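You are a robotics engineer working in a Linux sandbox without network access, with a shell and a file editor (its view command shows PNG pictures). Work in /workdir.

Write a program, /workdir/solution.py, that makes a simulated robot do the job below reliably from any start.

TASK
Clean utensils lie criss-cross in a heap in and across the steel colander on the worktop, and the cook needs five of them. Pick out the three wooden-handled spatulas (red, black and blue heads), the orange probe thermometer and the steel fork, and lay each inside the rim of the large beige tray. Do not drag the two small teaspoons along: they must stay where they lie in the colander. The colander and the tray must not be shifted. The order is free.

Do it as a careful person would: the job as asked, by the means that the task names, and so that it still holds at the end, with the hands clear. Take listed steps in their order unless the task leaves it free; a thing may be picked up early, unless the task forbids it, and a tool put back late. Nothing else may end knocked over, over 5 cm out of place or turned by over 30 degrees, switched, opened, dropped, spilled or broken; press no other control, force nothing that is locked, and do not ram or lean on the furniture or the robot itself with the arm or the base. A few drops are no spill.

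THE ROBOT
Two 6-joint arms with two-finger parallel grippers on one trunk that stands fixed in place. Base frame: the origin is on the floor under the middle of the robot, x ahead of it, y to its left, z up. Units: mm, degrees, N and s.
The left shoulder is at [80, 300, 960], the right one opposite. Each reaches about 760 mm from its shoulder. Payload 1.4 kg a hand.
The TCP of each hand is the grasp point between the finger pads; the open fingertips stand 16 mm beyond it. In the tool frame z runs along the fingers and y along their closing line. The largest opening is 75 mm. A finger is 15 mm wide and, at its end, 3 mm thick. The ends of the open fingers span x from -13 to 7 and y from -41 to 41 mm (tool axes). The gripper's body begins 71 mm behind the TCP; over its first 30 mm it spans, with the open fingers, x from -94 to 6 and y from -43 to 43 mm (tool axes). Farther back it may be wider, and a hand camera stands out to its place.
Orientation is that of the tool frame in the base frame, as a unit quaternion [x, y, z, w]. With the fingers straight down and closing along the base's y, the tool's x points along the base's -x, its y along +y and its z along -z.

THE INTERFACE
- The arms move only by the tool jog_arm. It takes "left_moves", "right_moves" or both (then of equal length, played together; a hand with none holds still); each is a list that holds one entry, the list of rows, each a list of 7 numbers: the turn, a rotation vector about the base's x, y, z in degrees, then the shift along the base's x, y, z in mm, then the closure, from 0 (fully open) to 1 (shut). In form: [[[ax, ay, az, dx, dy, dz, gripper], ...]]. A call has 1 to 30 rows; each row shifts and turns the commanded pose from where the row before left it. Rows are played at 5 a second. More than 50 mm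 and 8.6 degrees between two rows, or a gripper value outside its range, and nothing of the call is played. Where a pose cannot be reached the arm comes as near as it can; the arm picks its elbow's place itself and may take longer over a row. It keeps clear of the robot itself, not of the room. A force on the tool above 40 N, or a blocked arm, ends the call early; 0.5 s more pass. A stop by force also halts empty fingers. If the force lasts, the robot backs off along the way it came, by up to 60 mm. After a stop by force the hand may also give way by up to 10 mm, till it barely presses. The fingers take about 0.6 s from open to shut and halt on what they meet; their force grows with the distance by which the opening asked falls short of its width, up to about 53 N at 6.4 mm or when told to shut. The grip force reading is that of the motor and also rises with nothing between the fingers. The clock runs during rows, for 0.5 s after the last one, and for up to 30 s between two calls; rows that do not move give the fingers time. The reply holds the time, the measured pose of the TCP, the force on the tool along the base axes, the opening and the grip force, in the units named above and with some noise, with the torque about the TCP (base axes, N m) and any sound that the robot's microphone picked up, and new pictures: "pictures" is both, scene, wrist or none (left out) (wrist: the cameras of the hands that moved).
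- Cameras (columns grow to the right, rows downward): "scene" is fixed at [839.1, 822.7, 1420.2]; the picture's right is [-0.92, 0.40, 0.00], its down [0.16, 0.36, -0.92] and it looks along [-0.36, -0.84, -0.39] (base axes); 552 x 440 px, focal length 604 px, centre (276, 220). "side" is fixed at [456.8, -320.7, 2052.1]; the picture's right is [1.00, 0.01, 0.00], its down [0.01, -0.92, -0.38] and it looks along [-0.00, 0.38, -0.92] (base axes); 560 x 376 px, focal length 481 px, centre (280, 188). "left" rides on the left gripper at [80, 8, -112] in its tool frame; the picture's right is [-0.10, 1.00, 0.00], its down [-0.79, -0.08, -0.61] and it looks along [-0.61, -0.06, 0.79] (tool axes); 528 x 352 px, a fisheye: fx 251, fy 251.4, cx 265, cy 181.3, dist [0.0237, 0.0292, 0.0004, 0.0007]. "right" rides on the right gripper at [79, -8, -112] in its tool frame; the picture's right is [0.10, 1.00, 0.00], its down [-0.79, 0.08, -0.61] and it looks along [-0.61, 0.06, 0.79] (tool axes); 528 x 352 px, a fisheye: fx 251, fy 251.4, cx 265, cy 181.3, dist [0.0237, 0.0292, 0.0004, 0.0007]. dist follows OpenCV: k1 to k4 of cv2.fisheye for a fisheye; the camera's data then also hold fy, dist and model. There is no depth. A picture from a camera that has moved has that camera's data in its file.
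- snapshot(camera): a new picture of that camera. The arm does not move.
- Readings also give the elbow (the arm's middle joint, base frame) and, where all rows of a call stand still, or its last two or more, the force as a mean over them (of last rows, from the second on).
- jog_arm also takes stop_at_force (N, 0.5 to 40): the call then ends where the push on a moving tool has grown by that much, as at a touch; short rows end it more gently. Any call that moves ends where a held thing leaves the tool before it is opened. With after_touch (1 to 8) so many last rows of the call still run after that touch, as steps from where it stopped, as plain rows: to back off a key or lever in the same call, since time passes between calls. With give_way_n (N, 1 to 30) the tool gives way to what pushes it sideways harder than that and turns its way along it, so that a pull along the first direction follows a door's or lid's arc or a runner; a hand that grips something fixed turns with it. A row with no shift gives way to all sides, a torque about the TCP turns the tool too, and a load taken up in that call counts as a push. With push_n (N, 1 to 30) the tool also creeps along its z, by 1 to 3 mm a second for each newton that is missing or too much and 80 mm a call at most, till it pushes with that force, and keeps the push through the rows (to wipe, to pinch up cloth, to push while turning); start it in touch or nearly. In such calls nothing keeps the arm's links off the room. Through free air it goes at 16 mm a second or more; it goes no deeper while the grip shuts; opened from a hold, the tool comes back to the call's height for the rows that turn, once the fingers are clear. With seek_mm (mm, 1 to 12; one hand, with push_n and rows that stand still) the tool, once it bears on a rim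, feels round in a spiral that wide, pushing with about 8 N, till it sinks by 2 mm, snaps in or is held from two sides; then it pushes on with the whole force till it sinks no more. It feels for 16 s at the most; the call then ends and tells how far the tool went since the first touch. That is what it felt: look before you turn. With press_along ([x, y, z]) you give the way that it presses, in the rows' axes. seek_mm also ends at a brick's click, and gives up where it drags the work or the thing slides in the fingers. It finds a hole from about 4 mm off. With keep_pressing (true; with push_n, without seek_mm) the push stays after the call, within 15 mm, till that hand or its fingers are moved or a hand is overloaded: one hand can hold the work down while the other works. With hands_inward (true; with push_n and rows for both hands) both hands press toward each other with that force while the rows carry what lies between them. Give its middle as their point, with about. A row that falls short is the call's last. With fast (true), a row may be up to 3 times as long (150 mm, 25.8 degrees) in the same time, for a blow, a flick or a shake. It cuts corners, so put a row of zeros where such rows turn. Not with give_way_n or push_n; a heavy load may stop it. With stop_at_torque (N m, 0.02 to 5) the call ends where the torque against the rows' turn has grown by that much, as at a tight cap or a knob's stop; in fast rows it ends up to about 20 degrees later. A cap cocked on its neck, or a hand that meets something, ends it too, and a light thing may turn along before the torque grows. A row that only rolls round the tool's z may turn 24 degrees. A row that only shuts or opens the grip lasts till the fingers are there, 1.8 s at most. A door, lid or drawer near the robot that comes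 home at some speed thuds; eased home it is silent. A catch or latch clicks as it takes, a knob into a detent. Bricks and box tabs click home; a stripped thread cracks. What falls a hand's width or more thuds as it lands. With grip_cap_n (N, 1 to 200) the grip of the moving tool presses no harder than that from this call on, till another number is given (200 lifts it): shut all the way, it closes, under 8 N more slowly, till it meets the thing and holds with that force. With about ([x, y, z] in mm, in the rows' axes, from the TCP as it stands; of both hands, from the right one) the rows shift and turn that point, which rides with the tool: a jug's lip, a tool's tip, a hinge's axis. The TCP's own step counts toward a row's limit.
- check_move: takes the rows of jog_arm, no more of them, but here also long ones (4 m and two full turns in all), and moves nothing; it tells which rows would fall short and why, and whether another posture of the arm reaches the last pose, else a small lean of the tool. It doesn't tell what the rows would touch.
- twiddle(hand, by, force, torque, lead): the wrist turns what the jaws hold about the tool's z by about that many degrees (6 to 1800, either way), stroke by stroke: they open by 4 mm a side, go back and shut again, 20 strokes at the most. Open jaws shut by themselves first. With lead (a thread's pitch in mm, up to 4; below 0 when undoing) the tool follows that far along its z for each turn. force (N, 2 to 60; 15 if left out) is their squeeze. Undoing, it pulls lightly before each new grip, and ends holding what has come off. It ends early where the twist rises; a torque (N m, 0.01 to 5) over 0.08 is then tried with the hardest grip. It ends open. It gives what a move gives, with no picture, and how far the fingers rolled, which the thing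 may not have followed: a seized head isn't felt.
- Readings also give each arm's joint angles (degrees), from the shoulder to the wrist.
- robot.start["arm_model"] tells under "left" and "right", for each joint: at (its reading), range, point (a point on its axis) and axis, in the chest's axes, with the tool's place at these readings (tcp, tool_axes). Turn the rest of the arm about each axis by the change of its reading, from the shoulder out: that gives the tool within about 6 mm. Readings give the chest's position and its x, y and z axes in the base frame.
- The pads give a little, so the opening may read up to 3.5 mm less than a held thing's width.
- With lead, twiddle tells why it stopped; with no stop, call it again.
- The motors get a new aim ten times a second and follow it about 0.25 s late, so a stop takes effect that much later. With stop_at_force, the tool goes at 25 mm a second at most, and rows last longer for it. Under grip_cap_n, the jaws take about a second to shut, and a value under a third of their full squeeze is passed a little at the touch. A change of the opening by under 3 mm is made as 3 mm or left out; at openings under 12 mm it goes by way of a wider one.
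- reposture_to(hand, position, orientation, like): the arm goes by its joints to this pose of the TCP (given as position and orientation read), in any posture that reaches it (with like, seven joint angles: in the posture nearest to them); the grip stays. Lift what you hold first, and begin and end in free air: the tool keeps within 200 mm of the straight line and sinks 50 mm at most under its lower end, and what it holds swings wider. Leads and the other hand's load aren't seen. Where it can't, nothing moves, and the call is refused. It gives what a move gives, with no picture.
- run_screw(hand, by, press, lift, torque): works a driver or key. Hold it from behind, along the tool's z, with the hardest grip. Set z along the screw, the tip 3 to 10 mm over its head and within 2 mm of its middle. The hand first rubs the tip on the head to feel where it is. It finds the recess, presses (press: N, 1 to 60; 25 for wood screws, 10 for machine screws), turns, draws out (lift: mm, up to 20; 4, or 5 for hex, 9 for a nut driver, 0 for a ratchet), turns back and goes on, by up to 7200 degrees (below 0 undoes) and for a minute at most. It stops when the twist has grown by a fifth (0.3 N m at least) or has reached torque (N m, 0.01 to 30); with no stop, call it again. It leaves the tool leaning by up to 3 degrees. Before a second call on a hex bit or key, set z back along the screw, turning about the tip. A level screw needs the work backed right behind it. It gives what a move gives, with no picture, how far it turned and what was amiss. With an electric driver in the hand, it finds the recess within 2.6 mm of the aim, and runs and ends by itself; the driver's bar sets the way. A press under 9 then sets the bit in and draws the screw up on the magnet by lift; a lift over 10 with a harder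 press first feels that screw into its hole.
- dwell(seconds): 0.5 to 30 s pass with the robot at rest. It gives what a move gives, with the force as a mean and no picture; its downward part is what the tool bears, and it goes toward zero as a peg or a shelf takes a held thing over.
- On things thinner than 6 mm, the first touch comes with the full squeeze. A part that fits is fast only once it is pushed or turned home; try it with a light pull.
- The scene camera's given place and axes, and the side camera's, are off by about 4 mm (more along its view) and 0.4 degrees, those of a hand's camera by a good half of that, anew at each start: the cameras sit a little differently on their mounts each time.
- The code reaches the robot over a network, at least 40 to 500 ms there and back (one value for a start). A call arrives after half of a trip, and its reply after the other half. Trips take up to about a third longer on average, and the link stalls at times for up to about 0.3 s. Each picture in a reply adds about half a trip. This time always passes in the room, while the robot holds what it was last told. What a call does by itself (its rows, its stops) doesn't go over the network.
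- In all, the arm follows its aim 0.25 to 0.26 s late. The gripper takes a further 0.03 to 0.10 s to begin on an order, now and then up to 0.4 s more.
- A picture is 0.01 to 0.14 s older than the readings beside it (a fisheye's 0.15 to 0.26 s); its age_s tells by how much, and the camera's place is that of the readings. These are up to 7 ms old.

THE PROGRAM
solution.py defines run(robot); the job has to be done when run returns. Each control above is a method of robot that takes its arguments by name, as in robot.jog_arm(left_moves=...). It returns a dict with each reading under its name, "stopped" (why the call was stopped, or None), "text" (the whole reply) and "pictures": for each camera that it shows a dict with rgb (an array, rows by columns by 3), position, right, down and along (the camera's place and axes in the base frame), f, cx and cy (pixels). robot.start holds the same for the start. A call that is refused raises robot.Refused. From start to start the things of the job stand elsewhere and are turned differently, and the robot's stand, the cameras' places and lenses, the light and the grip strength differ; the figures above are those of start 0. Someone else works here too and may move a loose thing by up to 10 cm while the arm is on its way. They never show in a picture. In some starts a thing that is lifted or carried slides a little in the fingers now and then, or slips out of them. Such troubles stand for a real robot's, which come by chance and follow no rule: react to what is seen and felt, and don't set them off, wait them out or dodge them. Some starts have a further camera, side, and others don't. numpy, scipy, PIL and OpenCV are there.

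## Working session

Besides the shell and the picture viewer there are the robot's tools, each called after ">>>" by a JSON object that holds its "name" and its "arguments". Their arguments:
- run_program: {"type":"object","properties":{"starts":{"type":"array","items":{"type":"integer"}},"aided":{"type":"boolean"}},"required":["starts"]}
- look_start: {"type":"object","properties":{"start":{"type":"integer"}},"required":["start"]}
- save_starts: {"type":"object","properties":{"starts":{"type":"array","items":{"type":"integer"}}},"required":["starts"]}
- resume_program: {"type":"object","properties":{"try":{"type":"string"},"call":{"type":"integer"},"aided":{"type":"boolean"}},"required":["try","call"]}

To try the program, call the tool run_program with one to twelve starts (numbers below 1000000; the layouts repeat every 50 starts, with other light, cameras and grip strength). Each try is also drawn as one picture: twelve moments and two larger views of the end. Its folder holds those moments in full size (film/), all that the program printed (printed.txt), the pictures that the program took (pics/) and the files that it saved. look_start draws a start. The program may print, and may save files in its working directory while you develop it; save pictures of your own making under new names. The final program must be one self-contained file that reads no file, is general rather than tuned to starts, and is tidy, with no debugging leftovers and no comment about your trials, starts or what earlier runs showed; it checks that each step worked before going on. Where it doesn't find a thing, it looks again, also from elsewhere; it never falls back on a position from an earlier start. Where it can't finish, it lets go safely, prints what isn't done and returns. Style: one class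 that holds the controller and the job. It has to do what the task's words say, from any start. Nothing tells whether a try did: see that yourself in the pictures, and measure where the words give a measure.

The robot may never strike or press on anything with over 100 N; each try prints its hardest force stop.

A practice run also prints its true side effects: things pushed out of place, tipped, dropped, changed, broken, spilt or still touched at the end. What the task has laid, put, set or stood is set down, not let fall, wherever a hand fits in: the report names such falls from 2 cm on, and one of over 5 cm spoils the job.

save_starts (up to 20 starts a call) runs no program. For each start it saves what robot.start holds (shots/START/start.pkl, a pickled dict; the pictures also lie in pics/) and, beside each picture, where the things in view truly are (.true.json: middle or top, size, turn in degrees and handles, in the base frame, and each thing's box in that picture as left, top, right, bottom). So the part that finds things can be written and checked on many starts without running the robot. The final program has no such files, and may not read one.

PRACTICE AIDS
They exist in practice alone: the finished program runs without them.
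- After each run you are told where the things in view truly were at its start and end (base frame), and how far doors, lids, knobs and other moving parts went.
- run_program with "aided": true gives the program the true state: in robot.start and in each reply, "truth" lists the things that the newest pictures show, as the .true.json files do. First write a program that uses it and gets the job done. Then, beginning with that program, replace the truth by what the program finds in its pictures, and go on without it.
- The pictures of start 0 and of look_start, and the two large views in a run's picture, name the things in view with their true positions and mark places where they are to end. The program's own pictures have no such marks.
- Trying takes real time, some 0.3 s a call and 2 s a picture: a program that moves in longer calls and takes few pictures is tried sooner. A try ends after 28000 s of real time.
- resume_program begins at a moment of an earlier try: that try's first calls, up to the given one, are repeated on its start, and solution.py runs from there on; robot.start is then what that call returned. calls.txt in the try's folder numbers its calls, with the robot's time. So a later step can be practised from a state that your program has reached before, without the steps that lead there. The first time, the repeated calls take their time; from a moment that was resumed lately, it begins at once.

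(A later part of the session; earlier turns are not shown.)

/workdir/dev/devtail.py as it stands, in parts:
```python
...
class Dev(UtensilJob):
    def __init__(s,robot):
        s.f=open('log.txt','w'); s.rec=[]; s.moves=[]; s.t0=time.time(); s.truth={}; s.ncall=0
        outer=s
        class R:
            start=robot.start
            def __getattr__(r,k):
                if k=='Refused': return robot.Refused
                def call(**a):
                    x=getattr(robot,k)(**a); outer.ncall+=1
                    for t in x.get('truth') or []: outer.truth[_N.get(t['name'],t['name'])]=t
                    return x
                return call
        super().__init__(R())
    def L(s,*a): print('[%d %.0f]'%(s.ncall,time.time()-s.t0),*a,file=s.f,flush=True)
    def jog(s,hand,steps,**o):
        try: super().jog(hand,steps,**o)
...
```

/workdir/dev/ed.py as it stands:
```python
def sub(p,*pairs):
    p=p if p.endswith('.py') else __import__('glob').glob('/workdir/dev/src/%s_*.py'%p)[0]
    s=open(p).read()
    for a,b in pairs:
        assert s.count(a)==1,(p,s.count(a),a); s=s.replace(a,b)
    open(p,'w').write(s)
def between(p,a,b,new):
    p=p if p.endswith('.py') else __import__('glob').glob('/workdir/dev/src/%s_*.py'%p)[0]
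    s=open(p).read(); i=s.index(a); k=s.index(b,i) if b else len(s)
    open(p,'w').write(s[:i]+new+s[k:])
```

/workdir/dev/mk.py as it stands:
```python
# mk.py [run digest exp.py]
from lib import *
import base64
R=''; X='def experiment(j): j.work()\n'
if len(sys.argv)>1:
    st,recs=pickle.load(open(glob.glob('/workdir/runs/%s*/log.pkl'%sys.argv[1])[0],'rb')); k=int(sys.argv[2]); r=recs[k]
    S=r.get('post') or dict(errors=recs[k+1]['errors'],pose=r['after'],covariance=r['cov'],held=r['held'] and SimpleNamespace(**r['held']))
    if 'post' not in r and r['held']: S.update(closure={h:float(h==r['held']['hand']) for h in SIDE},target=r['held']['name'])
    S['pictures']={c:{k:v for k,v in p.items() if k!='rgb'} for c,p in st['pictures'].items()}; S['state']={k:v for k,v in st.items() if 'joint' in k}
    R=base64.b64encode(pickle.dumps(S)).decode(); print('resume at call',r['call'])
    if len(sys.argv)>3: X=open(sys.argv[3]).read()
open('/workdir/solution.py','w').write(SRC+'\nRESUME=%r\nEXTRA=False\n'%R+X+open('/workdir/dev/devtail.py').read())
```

>>> {"name": "run_program", "arguments": {"starts": [300,301,302,303,305,306,307,309]}}

```text
start 300: the program ran to its end; ended at 574 s after 336 calls; force stops 0; side effects: none; picture: runs/018_start300/film.png
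truly, at the start (base frame, mm): silicone spatula middle [641.0, 259.0, 1085.0], turned 40.0 degrees; serving tray middle [455.0, -88.0, 924.0], turned 0.0 degrees; turner middle [646.0, 257.0, 1072.0], turned 130.0 degrees; dough scraper middle [642.0, 255.0, 1063.0], turned 80.0 degrees; probe thermometer middle [645.0, 261.0, 1048.0], turned 40.0 degrees; fork middle [623.0, 273.0, 996.0], turned 142.0 degrees; washing machine program dial middle [381.0, 252.0, 776.0], turned to -0.0 degrees (shut 0.0, open 315.0); thermometer button middle [573.0, 201.0, 1059.0], slid to -0.0 (shut 0.0, open 4.0); dishwasher program dial middle [323.0, -325.0, 777.0], turned to 0.0 degrees (shut 0.0, open 240.0); dishwasher start button middle [332.0, -604.0, 771.0], slid to -0.0 (shut 0.0, open 2.0); washing machine soap drawer middle [472.0, 430.0, 770.0], slid to 0.0 (shut 0.0, open 200.0); colander middle [643.0, 260.0, 988.0], turned 0.0 degrees; dishwasher power button middle [332.0, -266.0, 771.0], slid to -0.0 (shut 0.0, open 2.0); teaspoon middle [645.0, 261.0, 953.0], turned 20.0 degrees; granite board middle [683.0, 328.0, 918.0], turned 0.0 degrees; coffee capsule middle [624.0, -396.0, 929.0], turned 0.0 degrees
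truly, at the end (base frame, mm): silicone spatula middle [455.0, -168.0, 919.0], turned 1.0 degrees; serving tray middle [456.0, -86.0, 924.0], turned 0.0 degrees; turner middle [456.0, -12.0, 919.0], turned 179.0 degrees; dough scraper middle [455.0, -84.0, 919.0], turned 0.0 degrees; probe thermometer middle [428.0, -130.0, 923.0], turned 0.0 degrees; fork middle [498.0, -44.0, 916.0], turned -180.0 degrees
truly, parts that move: washing machine program dial turns from 0 (shut) to 315 (open) degrees: -0 at the start, -0 to -0 on the way, -0 at the end; thermometer button slides from 0 (shut) to 4 (open) mm: -0 at the start, -0 to -0 on the way, -0 at the end; dishwasher program dial turns from 0 (shut) to 240 (open) degrees: 0 at the start, 0 to 0 on the way, 0 at the end; dishwasher start button slides from 0 (shut) to 2 (open) mm: -0 at the start, -0 to -0 on the way, -0 at the end; washing machine soap drawer slides from 0 (shut) to 200 (open) mm: 0 at the start, 0 to 0 on the way, 0 at the end; dishwasher power button slides from 0 (shut) to 2 (open) mm: -0 at the start, -0 to -0 on the way, -0 at the end; kitchen spray trigger turns from 0 (shut) to 22 (open) degrees: -0 at the start, -0 to -0 on the way, -0 at the end; washing machine start button slides from 0 (shut) to 2 (open) mm: -0 at the start, -0 to -0 on the way, -0 at the end
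All five utensils lie on the tray.

start 301: the program ran to its end; ended at 634 s after 343 calls; force stops 0; side effects: none; picture: runs/018_start301/film.png
truly, at the start (base frame, mm): silicone spatula middle [604.0, 160.0, 1085.0], turned 40.0 degrees; serving tray middle [455.0, -188.0, 924.0], turned 0.0 degrees; turner middle [609.0, 157.0, 1072.0], turned 130.0 degrees; dough scraper middle [605.0, 155.0, 1063.0], turned 80.0 degrees; probe thermometer middle [608.0, 161.0, 1048.0], turned 40.0 degrees; fork middle [586.0, 173.0, 996.0], turned 142.0 degrees; dishwasher program dial middle [323.0, -425.0, 777.0], turned to 0.0 degrees (shut 0.0, open 240.0); dishwasher power button middle [332.0, -366.0, 771.0], slid to -0.0 (shut 0.0, open 2.0); thermometer button middle [536.0, 101.0, 1059.0], slid to -0.0 (shut 0.0, open 4.0); washing machine soap drawer middle [472.0, 330.0, 770.0], slid to 0.0 (shut 0.0, open 200.0); colander middle [606.0, 160.0, 988.0], turned 0.0 degrees; teaspoon middle [608.0, 161.0, 953.0], turned 20.0 degrees; granite board middle [646.0, 228.0, 918.0], turned 0.0 degrees; dishwasher start button middle [332.0, -704.0, 771.0], slid to -0.0 (shut 0.0, open 2.0); coffee capsule middle [624.0, -450.0, 929.0], turned 0.0 degrees; coffee capsule middle [624.0, -496.0, 929.0], turned 0.0 degrees
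truly, at the end (base frame, mm): silicone spatula middle [457.0, -268.0, 919.0], turned 1.0 degrees; serving tray middle [455.0, -188.0, 924.0], turned 0.0 degrees; turner middle [455.0, -114.0, 919.0], turned -179.0 degrees; dough scraper middle [457.0, -187.0, 919.0], turned 0.0 degrees; probe thermometer middle [442.0, -230.0, 923.0], turned -1.0 degrees; fork middle [414.0, -155.0, 916.0], turned 0.0 degrees; thermometer button middle [348.0, -228.0, 935.0], slid to -0.0 (shut 0.0, open 4.0)
truly, parts that move: dishwasher program dial turns from 0 (shut) to 240 (open) degrees: 0 at the start, 0 to 0 on the way, 0 at the end; dishwasher power button slides from 0 (shut) to 2 (open) mm: -0 at the start, -0 to -0 on the way, -0 at the end; thermometer button slides from 0 (shut) to 4 (open) mm: -0 at the start, -0 to -0 on the way, -0 at the end; washing machine soap drawer slides from 0 (shut) to 200 (open) mm: 0 at the start, 0 to 0 on the way, 0 at the end; dishwasher start button slides from 0 (shut) to 2 (open) mm: -0 at the start, -0 to -0 on the way, -0 at the end; kitchen spray trigger turns from 0 (shut) to 22 (open) degrees: -0 at the start, -0 to -0 on the way, -0 at the end; washing machine program dial turns from 0 (shut) to 315 (open) degrees: -0 at the start, -0 to -0 on the way, -0 at the end
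All five utensils lie on the tray.

start 302: the program ran to its end; ended at 608 s after 324 calls; force stops 0; side effects: none; picture: runs/018_start302/film.png
truly, at the start (base frame, mm): silicone spatula middle [568.0, 91.0, 1085.0], turned 40.0 degrees; serving tray middle [505.0, -188.0, 924.0], turned 0.0 degrees; turner middle [573.0, 88.0, 1072.0], turned 130.0 degrees; dough scraper middle [569.0, 86.0, 1063.0], turned 80.0 degrees; probe thermometer middle [572.0, 92.0, 1048.0], turned 40.0 degrees; fork middle [550.0, 104.0, 996.0], turned 142.0 degrees; dishwasher program dial middle [373.0, -425.0, 777.0], turned to 0.0 degrees (shut 0.0, open 240.0); dishwasher power button middle [382.0, -366.0, 771.0], slid to -0.0 (shut 0.0, open 2.0); washing machine program dial middle [431.0, 152.0, 776.0], turned to -0.0 degrees (shut 0.0, open 315.0); thermometer button middle [500.0, 32.0, 1059.0], slid to -0.0 (shut 0.0, open 4.0); washing machine soap drawer middle [522.0, 330.0, 770.0], slid to 0.0 (shut 0.0, open 200.0); colander middle [570.0, 91.0, 988.0], turned 0.0 degrees; granite board middle [610.0, 159.0, 918.0], turned 0.0 degrees; teaspoon middle [572.0, 92.0, 953.0], turned 20.0 degrees; dishwasher start button middle [382.0, -704.0, 771.0], slid to -0.0 (shut 0.0, open 2.0); teaspoon middle [660.0, 91.0, 930.0], turned 110.0 degrees
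truly, at the end (base frame, mm): silicone spatula middle [505.0, -270.0, 919.0], turned 0.0 degrees; serving tray middle [505.0, -188.0, 924.0], turned 0.0 degrees; turner middle [504.0, -113.0, 919.0], turned 180.0 degrees; dough scraper middle [506.0, -190.0, 919.0], turned 0.0 degrees; probe thermometer middle [479.0, -234.0, 923.0], turned -1.0 degrees; fork middle [462.0, -165.0, 916.0], turned 178.0 degrees; thermometer button middle [385.0, -233.0, 935.0], slid to -0.0 (shut 0.0, open 4.0)
truly, parts that move: dishwasher program dial turns from 0 (shut) to 240 (open) degrees: 0 at the start, 0 to 0 on the way, 0 at the end; dishwasher power button slides from 0 (shut) to 2 (open) mm: -0 at the start, -0 to -0 on the way, -0 at the end; washing machine program dial turns from 0 (shut) to 315 (open) degrees: -0 at the start, -0 to -0 on the way, -0 at the end; thermometer button slides from 0 (shut) to 4 (open) mm: -0 at the start, -0 to -0 on the way, -0 at the end; washing machine soap drawer slides from 0 (shut) to 200 (open) mm: 0 at the start, 0 to 0 on the way, 0 at the end; dishwasher start button slides from 0 (shut) to 2 (open) mm: -0 at the start, -0 to -0 on the way, -0 at the end; washing machine start button slides from 0 (shut) to 2 (open) mm: -0 at the start, -0 to -0 on the way, -0 at the end; washing machine power button slides from 0 (shut) to 2 (open) mm: -0 at the start, -0 to -0 on the way, -0 at the end
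All five utensils lie on the tray.

start 303: the program ran to its end; ended at 625 s after 333 calls; force stops 0; side effects: none; picture: runs/018_start303/film.png
truly, at the start (base frame, mm): silicone spatula middle [568.0, 179.0, 1085.0], turned 40.0 degrees; serving tray middle [505.0, -138.0, 924.0], turned 0.0 degrees; turner middle [573.0, 177.0, 1072.0], turned 130.0 degrees; dough scraper middle [569.0, 175.0, 1063.0], turned 80.0 degrees; probe thermometer middle [572.0, 181.0, 1048.0], turned 40.0 degrees; fork middle [550.0, 193.0, 996.0], turned 142.0 degrees; dishwasher program dial middle [373.0, -375.0, 777.0], turned to 0.0 degrees (shut 0.0, open 240.0); dishwasher power button middle [382.0, -316.0, 771.0], slid to -0.0 (shut 0.0, open 2.0); washing machine program dial middle [431.0, 202.0, 776.0], turned to -0.0 degrees (shut 0.0, open 315.0); washing machine soap drawer middle [522.0, 380.0, 770.0], slid to 0.0 (shut 0.0, open 200.0); colander middle [570.0, 180.0, 988.0], turned 0.0 degrees; washing machine power button middle [439.0, 49.0, 760.0], slid to -0.0 (shut 0.0, open 2.0); teaspoon middle [572.0, 181.0, 953.0], turned 20.0 degrees; dishwasher start button middle [382.0, -654.0, 771.0], slid to -0.0 (shut 0.0, open 2.0); granite board middle [610.0, 248.0, 918.0], turned 0.0 degrees; thermometer button middle [500.0, 121.0, 1059.0], slid to -0.0 (shut 0.0, open 4.0)
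truly, at the end (base frame, mm): silicone spatula middle [506.0, -220.0, 919.0], turned 0.0 degrees; serving tray middle [505.0, -138.0, 924.0], turned 0.0 degrees; turner middle [504.0, -64.0, 919.0], turned 179.0 degrees; dough scraper middle [506.0, -140.0, 919.0], turned 0.0 degrees; probe thermometer middle [487.0, -185.0, 923.0], turned 0.0 degrees; fork middle [463.0, -111.0, 916.0], turned 180.0 degrees; thermometer button middle [393.0, -185.0, 935.0], slid to -0.0 (shut 0.0, open 4.0)
truly, parts that move: dishwasher program dial turns from 0 (shut) to 240 (open) degrees: 0 at the start, 0 to 0 on the way, 0 at the end; dishwasher power button slides from 0 (shut) to 2 (open) mm: -0 at the start, -0 to -0 on the way, -0 at the end; washing machine program dial turns from 0 (shut) to 315 (open) degrees: -0 at the start, -0 to -0 on the way, -0 at the end; washing machine soap drawer slides from 0 (shut) to 200 (open) mm: 0 at the start, 0 to 0 on the way, 0 at the end; washing machine power button slides from 0 (shut) to 2 (open) mm: -0 at the start, -0 to -0 on the way, -0 at the end; dishwasher start button slides from 0 (shut) to 2 (open) mm: -0 at the start, -0 to -0 on the way, -0 at the end; thermometer button slides from 0 (shut) to 4 (open) mm: -0 at the start, -0 to -0 on the way, -0 at the end; washing machine start button slides from 0 (shut) to 2 (open) mm: -0 at the start, -0 to -0 on the way, -0 at the end
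All five utensils lie on the tray.

start 305: the program ran to its end; ended at 586 s after 303 calls; force stops 0; side effects: none; picture: runs/018_start305/film.png
truly, at the start (base frame, mm): silicone spatula middle [580.0, 209.0, 1085.0], turned 40.0 degrees; serving tray middle [455.0, -138.0, 924.0], turned 0.0 degrees; turner middle [585.0, 207.0, 1072.0], turned 130.0 degrees; dough scraper middle [581.0, 205.0, 1063.0], turned 80.0 degrees; probe thermometer middle [584.0, 211.0, 1048.0], turned 40.0 degrees; fork middle [562.0, 223.0, 996.0], turned 142.0 degrees; thermometer button middle [512.0, 151.0, 1059.0], slid to -0.0 (shut 0.0, open 4.0); washing machine program dial middle [381.0, 202.0, 776.0], turned to -0.0 degrees (shut 0.0, open 315.0); dishwasher program dial middle [323.0, -375.0, 777.0], turned to 0.0 degrees (shut 0.0, open 240.0); colander middle [582.0, 210.0, 988.0], turned 0.0 degrees; teaspoon middle [584.0, 211.0, 953.0], turned 20.0 degrees; dishwasher power button middle [332.0, -316.0, 771.0], slid to -0.0 (shut 0.0, open 2.0); washing machine soap drawer middle [472.0, 380.0, 770.0], slid to 0.0 (shut 0.0, open 200.0); dishwasher start button middle [332.0, -654.0, 771.0], slid to -0.0 (shut 0.0, open 2.0); granite board middle [622.0, 278.0, 918.0], turned 0.0 degrees; teaspoon middle [672.0, 210.0, 930.0], turned 110.0 degrees
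truly, at the end (base frame, mm): silicone spatula middle [453.0, -139.0, 919.0], turned 2.0 degrees; serving tray middle [455.0, -138.0, 924.0], turned 0.0 degrees; turner middle [454.0, -61.0, 919.0], turned 179.0 degrees; dough scraper middle [455.0, -216.0, 919.0], turned 0.0 degrees; probe thermometer middle [439.0, -183.0, 923.0], turned 1.0 degrees; fork middle [410.0, -114.0, 916.0], turned 179.0 degrees; thermometer button middle [346.0, -184.0, 935.0], slid to -0.0 (shut 0.0, open 4.0)
truly, parts that move: thermometer button slides from 0 (shut) to 4 (open) mm: -0 at the start, -0 to -0 on the way, -0 at the end; washing machine program dial turns from 0 (shut) to 315 (open) degrees: -0 at the start, -0 to -0 on the way, -0 at the end; dishwasher program dial turns from 0 (shut) to 240 (open) degrees: 0 at the start, 0 to 0 on the way, 0 at the end; dishwasher power button slides from 0 (shut) to 2 (open) mm: -0 at the start, -0 to -0 on the way, -0 at the end; washing machine soap drawer slides from 0 (shut) to 200 (open) mm: 0 at the start, 0 to 0 on the way, 0 at the end; dishwasher start button slides from 0 (shut) to 2 (open) mm: -0 at the start, -0 to -0 on the way, -0 at the end; kitchen spray trigger turns from 0 (shut) to 22 (open) degrees: -0 at the start, -0 to -0 on the way, -0 at the end
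All five utensils lie on the tray.

start 306: the program ran to its end; ended at 536 s after 310 calls; force stops 0; side effects: none; picture: runs/018_start306/film.png
truly, at the start (base frame, mm): silicone spatula middle [520.0, 260.0, 1085.0], turned 40.0 degrees; serving tray middle [505.0, -88.0, 924.0], turned 0.0 degrees; turner middle [525.0, 257.0, 1072.0], turned 130.0 degrees; dough scraper middle [521.0, 255.0, 1063.0], turned 80.0 degrees; probe thermometer middle [524.0, 261.0, 1048.0], turned 40.0 degrees; fork middle [502.0, 273.0, 996.0], turned 142.0 degrees; dishwasher program dial middle [373.0, -325.0, 777.0], turned to 0.0 degrees (shut 0.0, open 240.0); dishwasher power button middle [382.0, -266.0, 771.0], slid to -0.0 (shut 0.0, open 2.0); washing machine program dial middle [431.0, 252.0, 776.0], turned to -0.0 degrees (shut 0.0, open 315.0); washing machine soap drawer middle [522.0, 430.0, 770.0], slid to 0.0 (shut 0.0, open 200.0); colander middle [522.0, 260.0, 988.0], turned 0.0 degrees; granite board middle [562.0, 328.0, 918.0], turned 0.0 degrees; teaspoon middle [524.0, 261.0, 953.0], turned 20.0 degrees; thermometer button middle [452.0, 201.0, 1059.0], slid to -0.0 (shut 0.0, open 4.0); dishwasher start button middle [382.0, -604.0, 771.0], slid to -0.0 (shut 0.0, open 2.0); teaspoon middle [612.0, 260.0, 930.0], turned 110.0 degrees
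truly, at the end (base frame, mm): silicone spatula middle [503.0, -166.0, 919.0], turned 0.0 degrees; serving tray middle [505.0, -87.0, 924.0], turned 0.0 degrees; turner middle [503.0, -11.0, 919.0], turned 179.0 degrees; dough scraper middle [505.0, -86.0, 919.0], turned 0.0 degrees; probe thermometer middle [475.0, -127.0, 923.0], turned 0.0 degrees; fork middle [543.0, -44.0, 916.0], turned 179.0 degrees; colander middle [522.0, 260.0, 988.0], turned 0.0 degrees; teaspoon middle [524.0, 261.0, 953.0], turned 20.0 degrees; thermometer button middle [381.0, -127.0, 935.0], slid to -0.0 (shut 0.0, open 4.0)
truly, parts that move: dishwasher program dial turns from 0 (shut) to 240 (open) degrees: 0 at the start, 0 to 0 on the way, 0 at the end; dishwasher power button slides from 0 (shut) to 2 (open) mm: -0 at the start, -0 to -0 on the way, -0 at the end; washing machine program dial turns from 0 (shut) to 315 (open) degrees: -0 at the start, -0 to -0 on the way, -0 at the end; washing machine soap drawer slides from 0 (shut) to 200 (open) mm: 0 at the start, 0 to 0 on the way, 0 at the end; thermometer button slides from 0 (shut) to 4 (open) mm: -0 at the start, -0 to -0 on the way, -0 at the end; dishwasher start button slides from 0 (shut) to 2 (open) mm: -0 at the start, -0 to -0 on the way, -0 at the end; washing machine start button slides from 0 (shut) to 2 (open) mm: -0 at the start, -0 to -0 on the way, -0 at the end; washing machine power button slides from 0 (shut) to 2 (open) mm: -0 at the start, -0 to -0 on the way, -0 at the end
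All five utensils lie on the tray.

start 307: the program ran to its end; ended at 550 s after 334 calls; force stops 0; side effects: none; picture: runs/018_start307/film.png
truly, at the start (base frame, mm): silicone spatula middle [531.0, 210.0, 1084.0], turned 39.0 degrees; serving tray middle [505.0, -138.0, 924.0], turned 0.0 degrees; turner middle [535.0, 207.0, 1072.0], turned 130.0 degrees; dough scraper middle [531.0, 205.0, 1063.0], turned 80.0 degrees; probe thermometer middle [534.0, 211.0, 1048.0], turned 40.0 degrees; fork middle [512.0, 223.0, 996.0], turned 142.0 degrees; dishwasher program dial middle [373.0, -375.0, 777.0], turned to 0.0 degrees (shut 0.0, open 240.0); dishwasher power button middle [382.0, -316.0, 771.0], slid to -0.0 (shut 0.0, open 2.0); washing machine program dial middle [431.0, 202.0, 776.0], turned to -0.0 degrees (shut 0.0, open 315.0); washing machine soap drawer middle [522.0, 380.0, 770.0], slid to 0.0 (shut 0.0, open 200.0); granite board middle [572.0, 278.0, 918.0], turned 0.0 degrees; colander middle [532.0, 210.0, 988.0], turned 0.0 degrees; teaspoon middle [534.0, 211.0, 953.0], turned 20.0 degrees; dishwasher start button middle [382.0, -654.0, 771.0], slid to -0.0 (shut 0.0, open 2.0); thermometer button middle [462.0, 151.0, 1059.0], slid to -0.0 (shut 0.0, open 4.0); teaspoon middle [622.0, 210.0, 930.0], turned 110.0 degrees
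truly, at the end (base frame, mm): silicone spatula middle [504.0, -60.0, 919.0], turned -1.0 degrees; serving tray middle [505.0, -138.0, 924.0], turned 0.0 degrees; turner middle [506.0, -219.0, 919.0], turned 0.0 degrees; dough scraper middle [507.0, -141.0, 919.0], turned 0.0 degrees; probe thermometer middle [490.0, -104.0, 923.0], turned 0.0 degrees; fork middle [463.0, -177.0, 916.0], turned -180.0 degrees; colander middle [532.0, 210.0, 988.0], turned 0.0 degrees
truly, parts that move: dishwasher program dial turns from 0 (shut) to 240 (open) degrees: 0 at the start, 0 to 0 on the way, 0 at the end; dishwasher power button slides from 0 (shut) to 2 (open) mm: -0 at the start, -0 to -0 on the way, -0 at the end; washing machine program dial turns from 0 (shut) to 315 (open) degrees: -0 at the start, -0 to -0 on the way, -0 at the end; washing machine soap drawer slides from 0 (shut) to 200 (open) mm: 0 at the start, 0 to 0 on the way, 0 at the end; dishwasher start button slides from 0 (shut) to 2 (open) mm: -0 at the start, -0 to -0 on the way, -0 at the end; thermometer button slides from 0 (shut) to 4 (open) mm: -0 at the start, -0 to -0 on the way, -0 at the end; washing machine start button slides from 0 (shut) to 2 (open) mm: -0 at the start, -0 to -0 on the way, -0 at the end
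All five utensils lie on the tray.

start 309: the program ran to its end; ended at 588 s after 317 calls; force stops 0; side effects: none; picture: runs/018_start309/film.png
truly, at the start (base frame, mm): silicone spatula middle [568.0, 240.0, 1085.0], turned 40.0 degrees; serving tray middle [505.0, -138.0, 924.0], turned 0.0 degrees; turner middle [573.0, 238.0, 1072.0], turned 130.0 degrees; dough scraper middle [569.0, 236.0, 1063.0], turned 80.0 degrees; probe thermometer middle [572.0, 242.0, 1048.0], turned 40.0 degrees; fork middle [550.0, 254.0, 996.0], turned 142.0 degrees; dishwasher program dial middle [373.0, -375.0, 777.0], turned to 0.0 degrees (shut 0.0, open 240.0); dishwasher power button middle [382.0, -316.0, 771.0], slid to -0.0 (shut 0.0, open 2.0); washing machine program dial middle [431.0, 202.0, 776.0], turned to -0.0 degrees (shut 0.0, open 315.0); washing machine soap drawer middle [522.0, 380.0, 770.0], slid to 0.0 (shut 0.0, open 200.0); dishwasher start button middle [382.0, -654.0, 771.0], slid to -0.0 (shut 0.0, open 2.0); colander middle [570.0, 241.0, 988.0], turned 0.0 degrees; granite board middle [610.0, 309.0, 918.0], turned 0.0 degrees; teaspoon middle [572.0, 242.0, 953.0], turned 20.0 degrees; thermometer button middle [500.0, 182.0, 1059.0], slid to -0.0 (shut 0.0, open 4.0); washing machine start button middle [439.0, -56.0, 760.0], slid to -0.0 (shut 0.0, open 2.0)
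truly, at the end (base frame, mm): silicone spatula middle [509.0, -220.0, 919.0], turned 0.0 degrees; serving tray middle [505.0, -138.0, 924.0], turned 0.0 degrees; turner middle [505.0, -65.0, 919.0], turned 179.0 degrees; dough scraper middle [508.0, -142.0, 919.0], turned 0.0 degrees; probe thermometer middle [476.0, -185.0, 923.0], turned -1.0 degrees; fork middle [463.0, -114.0, 916.0], turned 179.0 degrees; thermometer button middle [382.0, -183.0, 935.0], slid to -0.0 (shut 0.0, open 4.0)
truly, parts that move: dishwasher program dial turns from 0 (shut) to 240 (open) degrees: 0 at the start, 0 to 0 on the way, 0 at the end; dishwasher power button slides from 0 (shut) to 2 (open) mm: -0 at the start, -0 to -0 on the way, -0 at the end; washing machine program dial turns from 0 (shut) to 315 (open) degrees: -0 at the start, -0 to -0 on the way, -0 at the end; washing machine soap drawer slides from 0 (shut) to 200 (open) mm: 0 at the start, 0 to 0 on the way, 0 at the end; dishwasher start button slides from 0 (shut) to 2 (open) mm: -0 at the start, -0 to -0 on the way, -0 at the end; thermometer button slides from 0 (shut) to 4 (open) mm: -0 at the start, -0 to -0 on the way, -0 at the end; washing machine start button slides from 0 (shut) to 2 (open) mm: -0 at the start, -0 to -0 on the way, -0 at the end; washing machine power button slides from 0 (shut) to 2 (open) mm: -0 at the start, -0 to -0 on the way, -0 at the end
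All five utensils lie on the tray.
```

```bash
cd /workdir/dev; grep -c TROUBLE ../runs/018*/log.txt; grep -h -B3 TROUBLE ../runs/018*/log.txt | cut -c1-220; grep -h "JOG" ../runs/018*/log.txt | cut -c1-200 | head -20; cat ../runs/018*/printed.txt
```

```text
../runs/018_start300/log.txt:0
../runs/018_start301/log.txt:0
../runs/018_start302/log.txt:0
../runs/018_start303/log.txt:0
../runs/018_start305/log.txt:0
../runs/018_start306/log.txt:0
../runs/018_start307/log.txt:0
../runs/018_start309/log.txt:0
All five utensils lie on the tray.
All five utensils lie on the tray.
All five utensils lie on the tray.
All five utensils lie on the tray.
All five utensils lie on the tray.
All five utensils lie on the tray.
All five utensils lie on the tray.
All five utensils lie on the tray.
```

View /workdir/runs/018_start300/film.png

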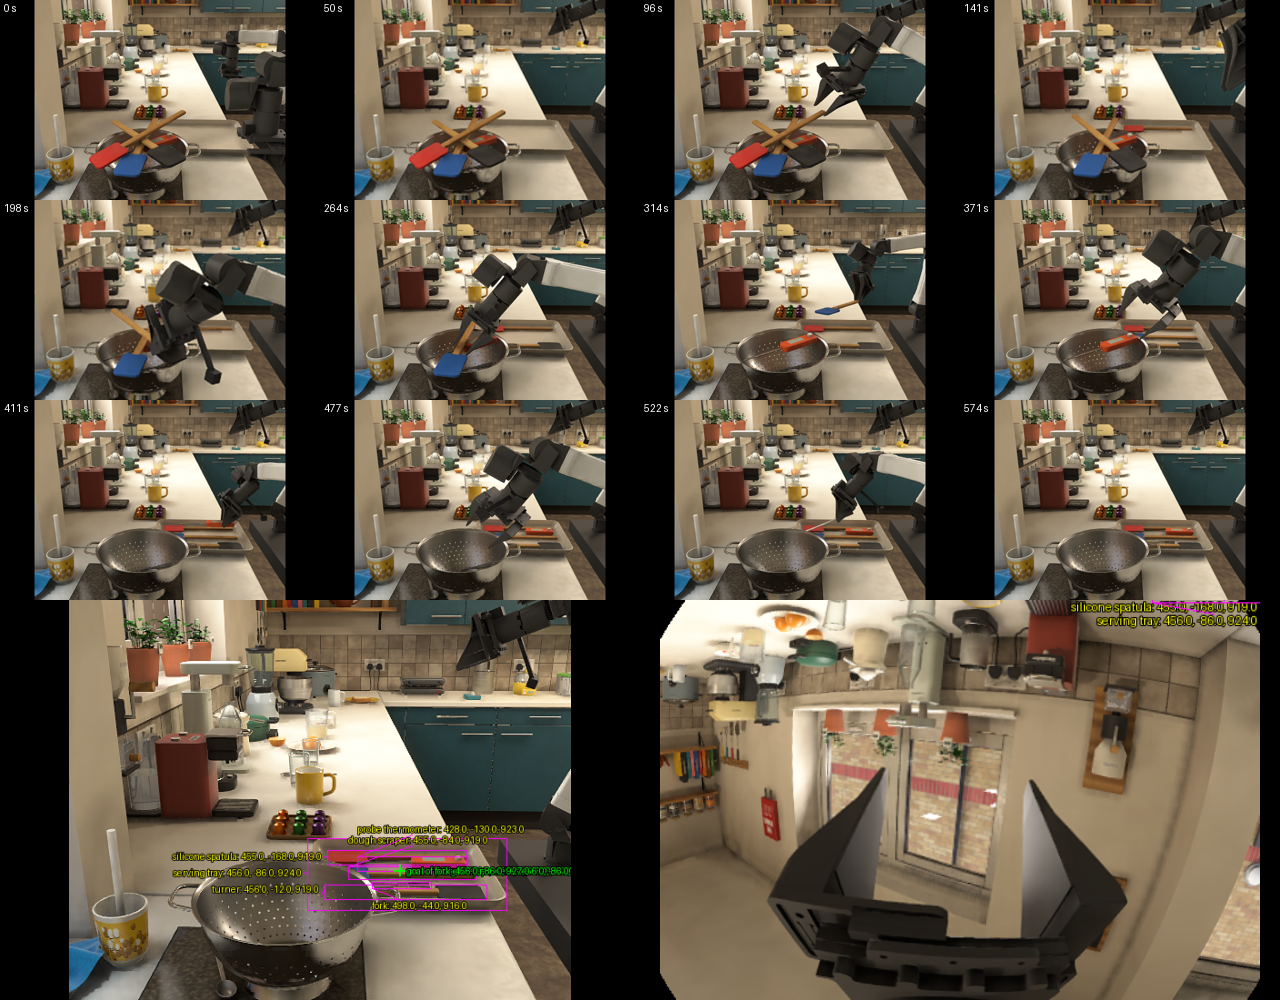

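```bash
cd /workdir/dev; for f in ../runs/018*/log.txt; do grep -m1 " D0 " $f | cut -c1-150; done; python - <<'EOF'
from ed import *
sub('devtail.py',("        super().__init__(R())\n","        super().__init__(R())\n        if NOSIDE: s.fixed=['scene']\n"))
sub('mk.py',("EXTRA=False\\n'%R","EXTRA=False\\nNOSIDE=%r\\n'%(R,bool(__import__('os').environ.get('NOSIDE')))"))
EOF
NOSIDE=1 python mk.py; grep -n "^NOSIDE" ../solution.py; grep -h "settle" ../runs/018*/log.txt | awk '{print $4}' | sort -n | uniq -c
```

```text
[20 115] D0 sslrlr  red>NEW0.61() blu>NEW0.71() bla>NEW0.72() col>NEW0.68() tra>NEW0.59()  
[21 118] D0 sslrlr  red>NEW0.74() blu>NEW0.71() bla>NEW0.66() col>NEW0.68() tra>NEW0.57()  
[20 125] D0 sslrlr  red>NEW0.75() blu>NEW0.72() bla>NEW0.68() col>NEW0.64() tra!!  
[20 115] D0 sslrlr  red>NEW0.75() blu>NEW0.74() bla>NEW0.74() col>NEW0.71() tra>NEW0.49()  
[21 126] D0 sslrlr  red>NEW0.74() blu>NEW0.75() bla>NEW0.78() col>NEW0.72() tra>NEW0.48()  
[23 124] D0 sslrlr  red>NEW0.66() blu>NEW0.72() bla>NEW0.59() col>NEW0.63() tra>NEW0.54()  
[22 117] D0 sslrlr  red>NEW0.72() blu>NEW0.69() bla>NEW0.67() col>NEW0.63() tra>NEW0.46()  
[23 121] D0 sslrlr  red>NEW0.76() blu>NEW0.72() bla>NEW0.78() col>NEW0.71() tra>NEW0.48()  
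1428:NOSIDE=True
     78 2
     17 3
     11 4
     13 5
      2 6
      1 7
      1 8
```

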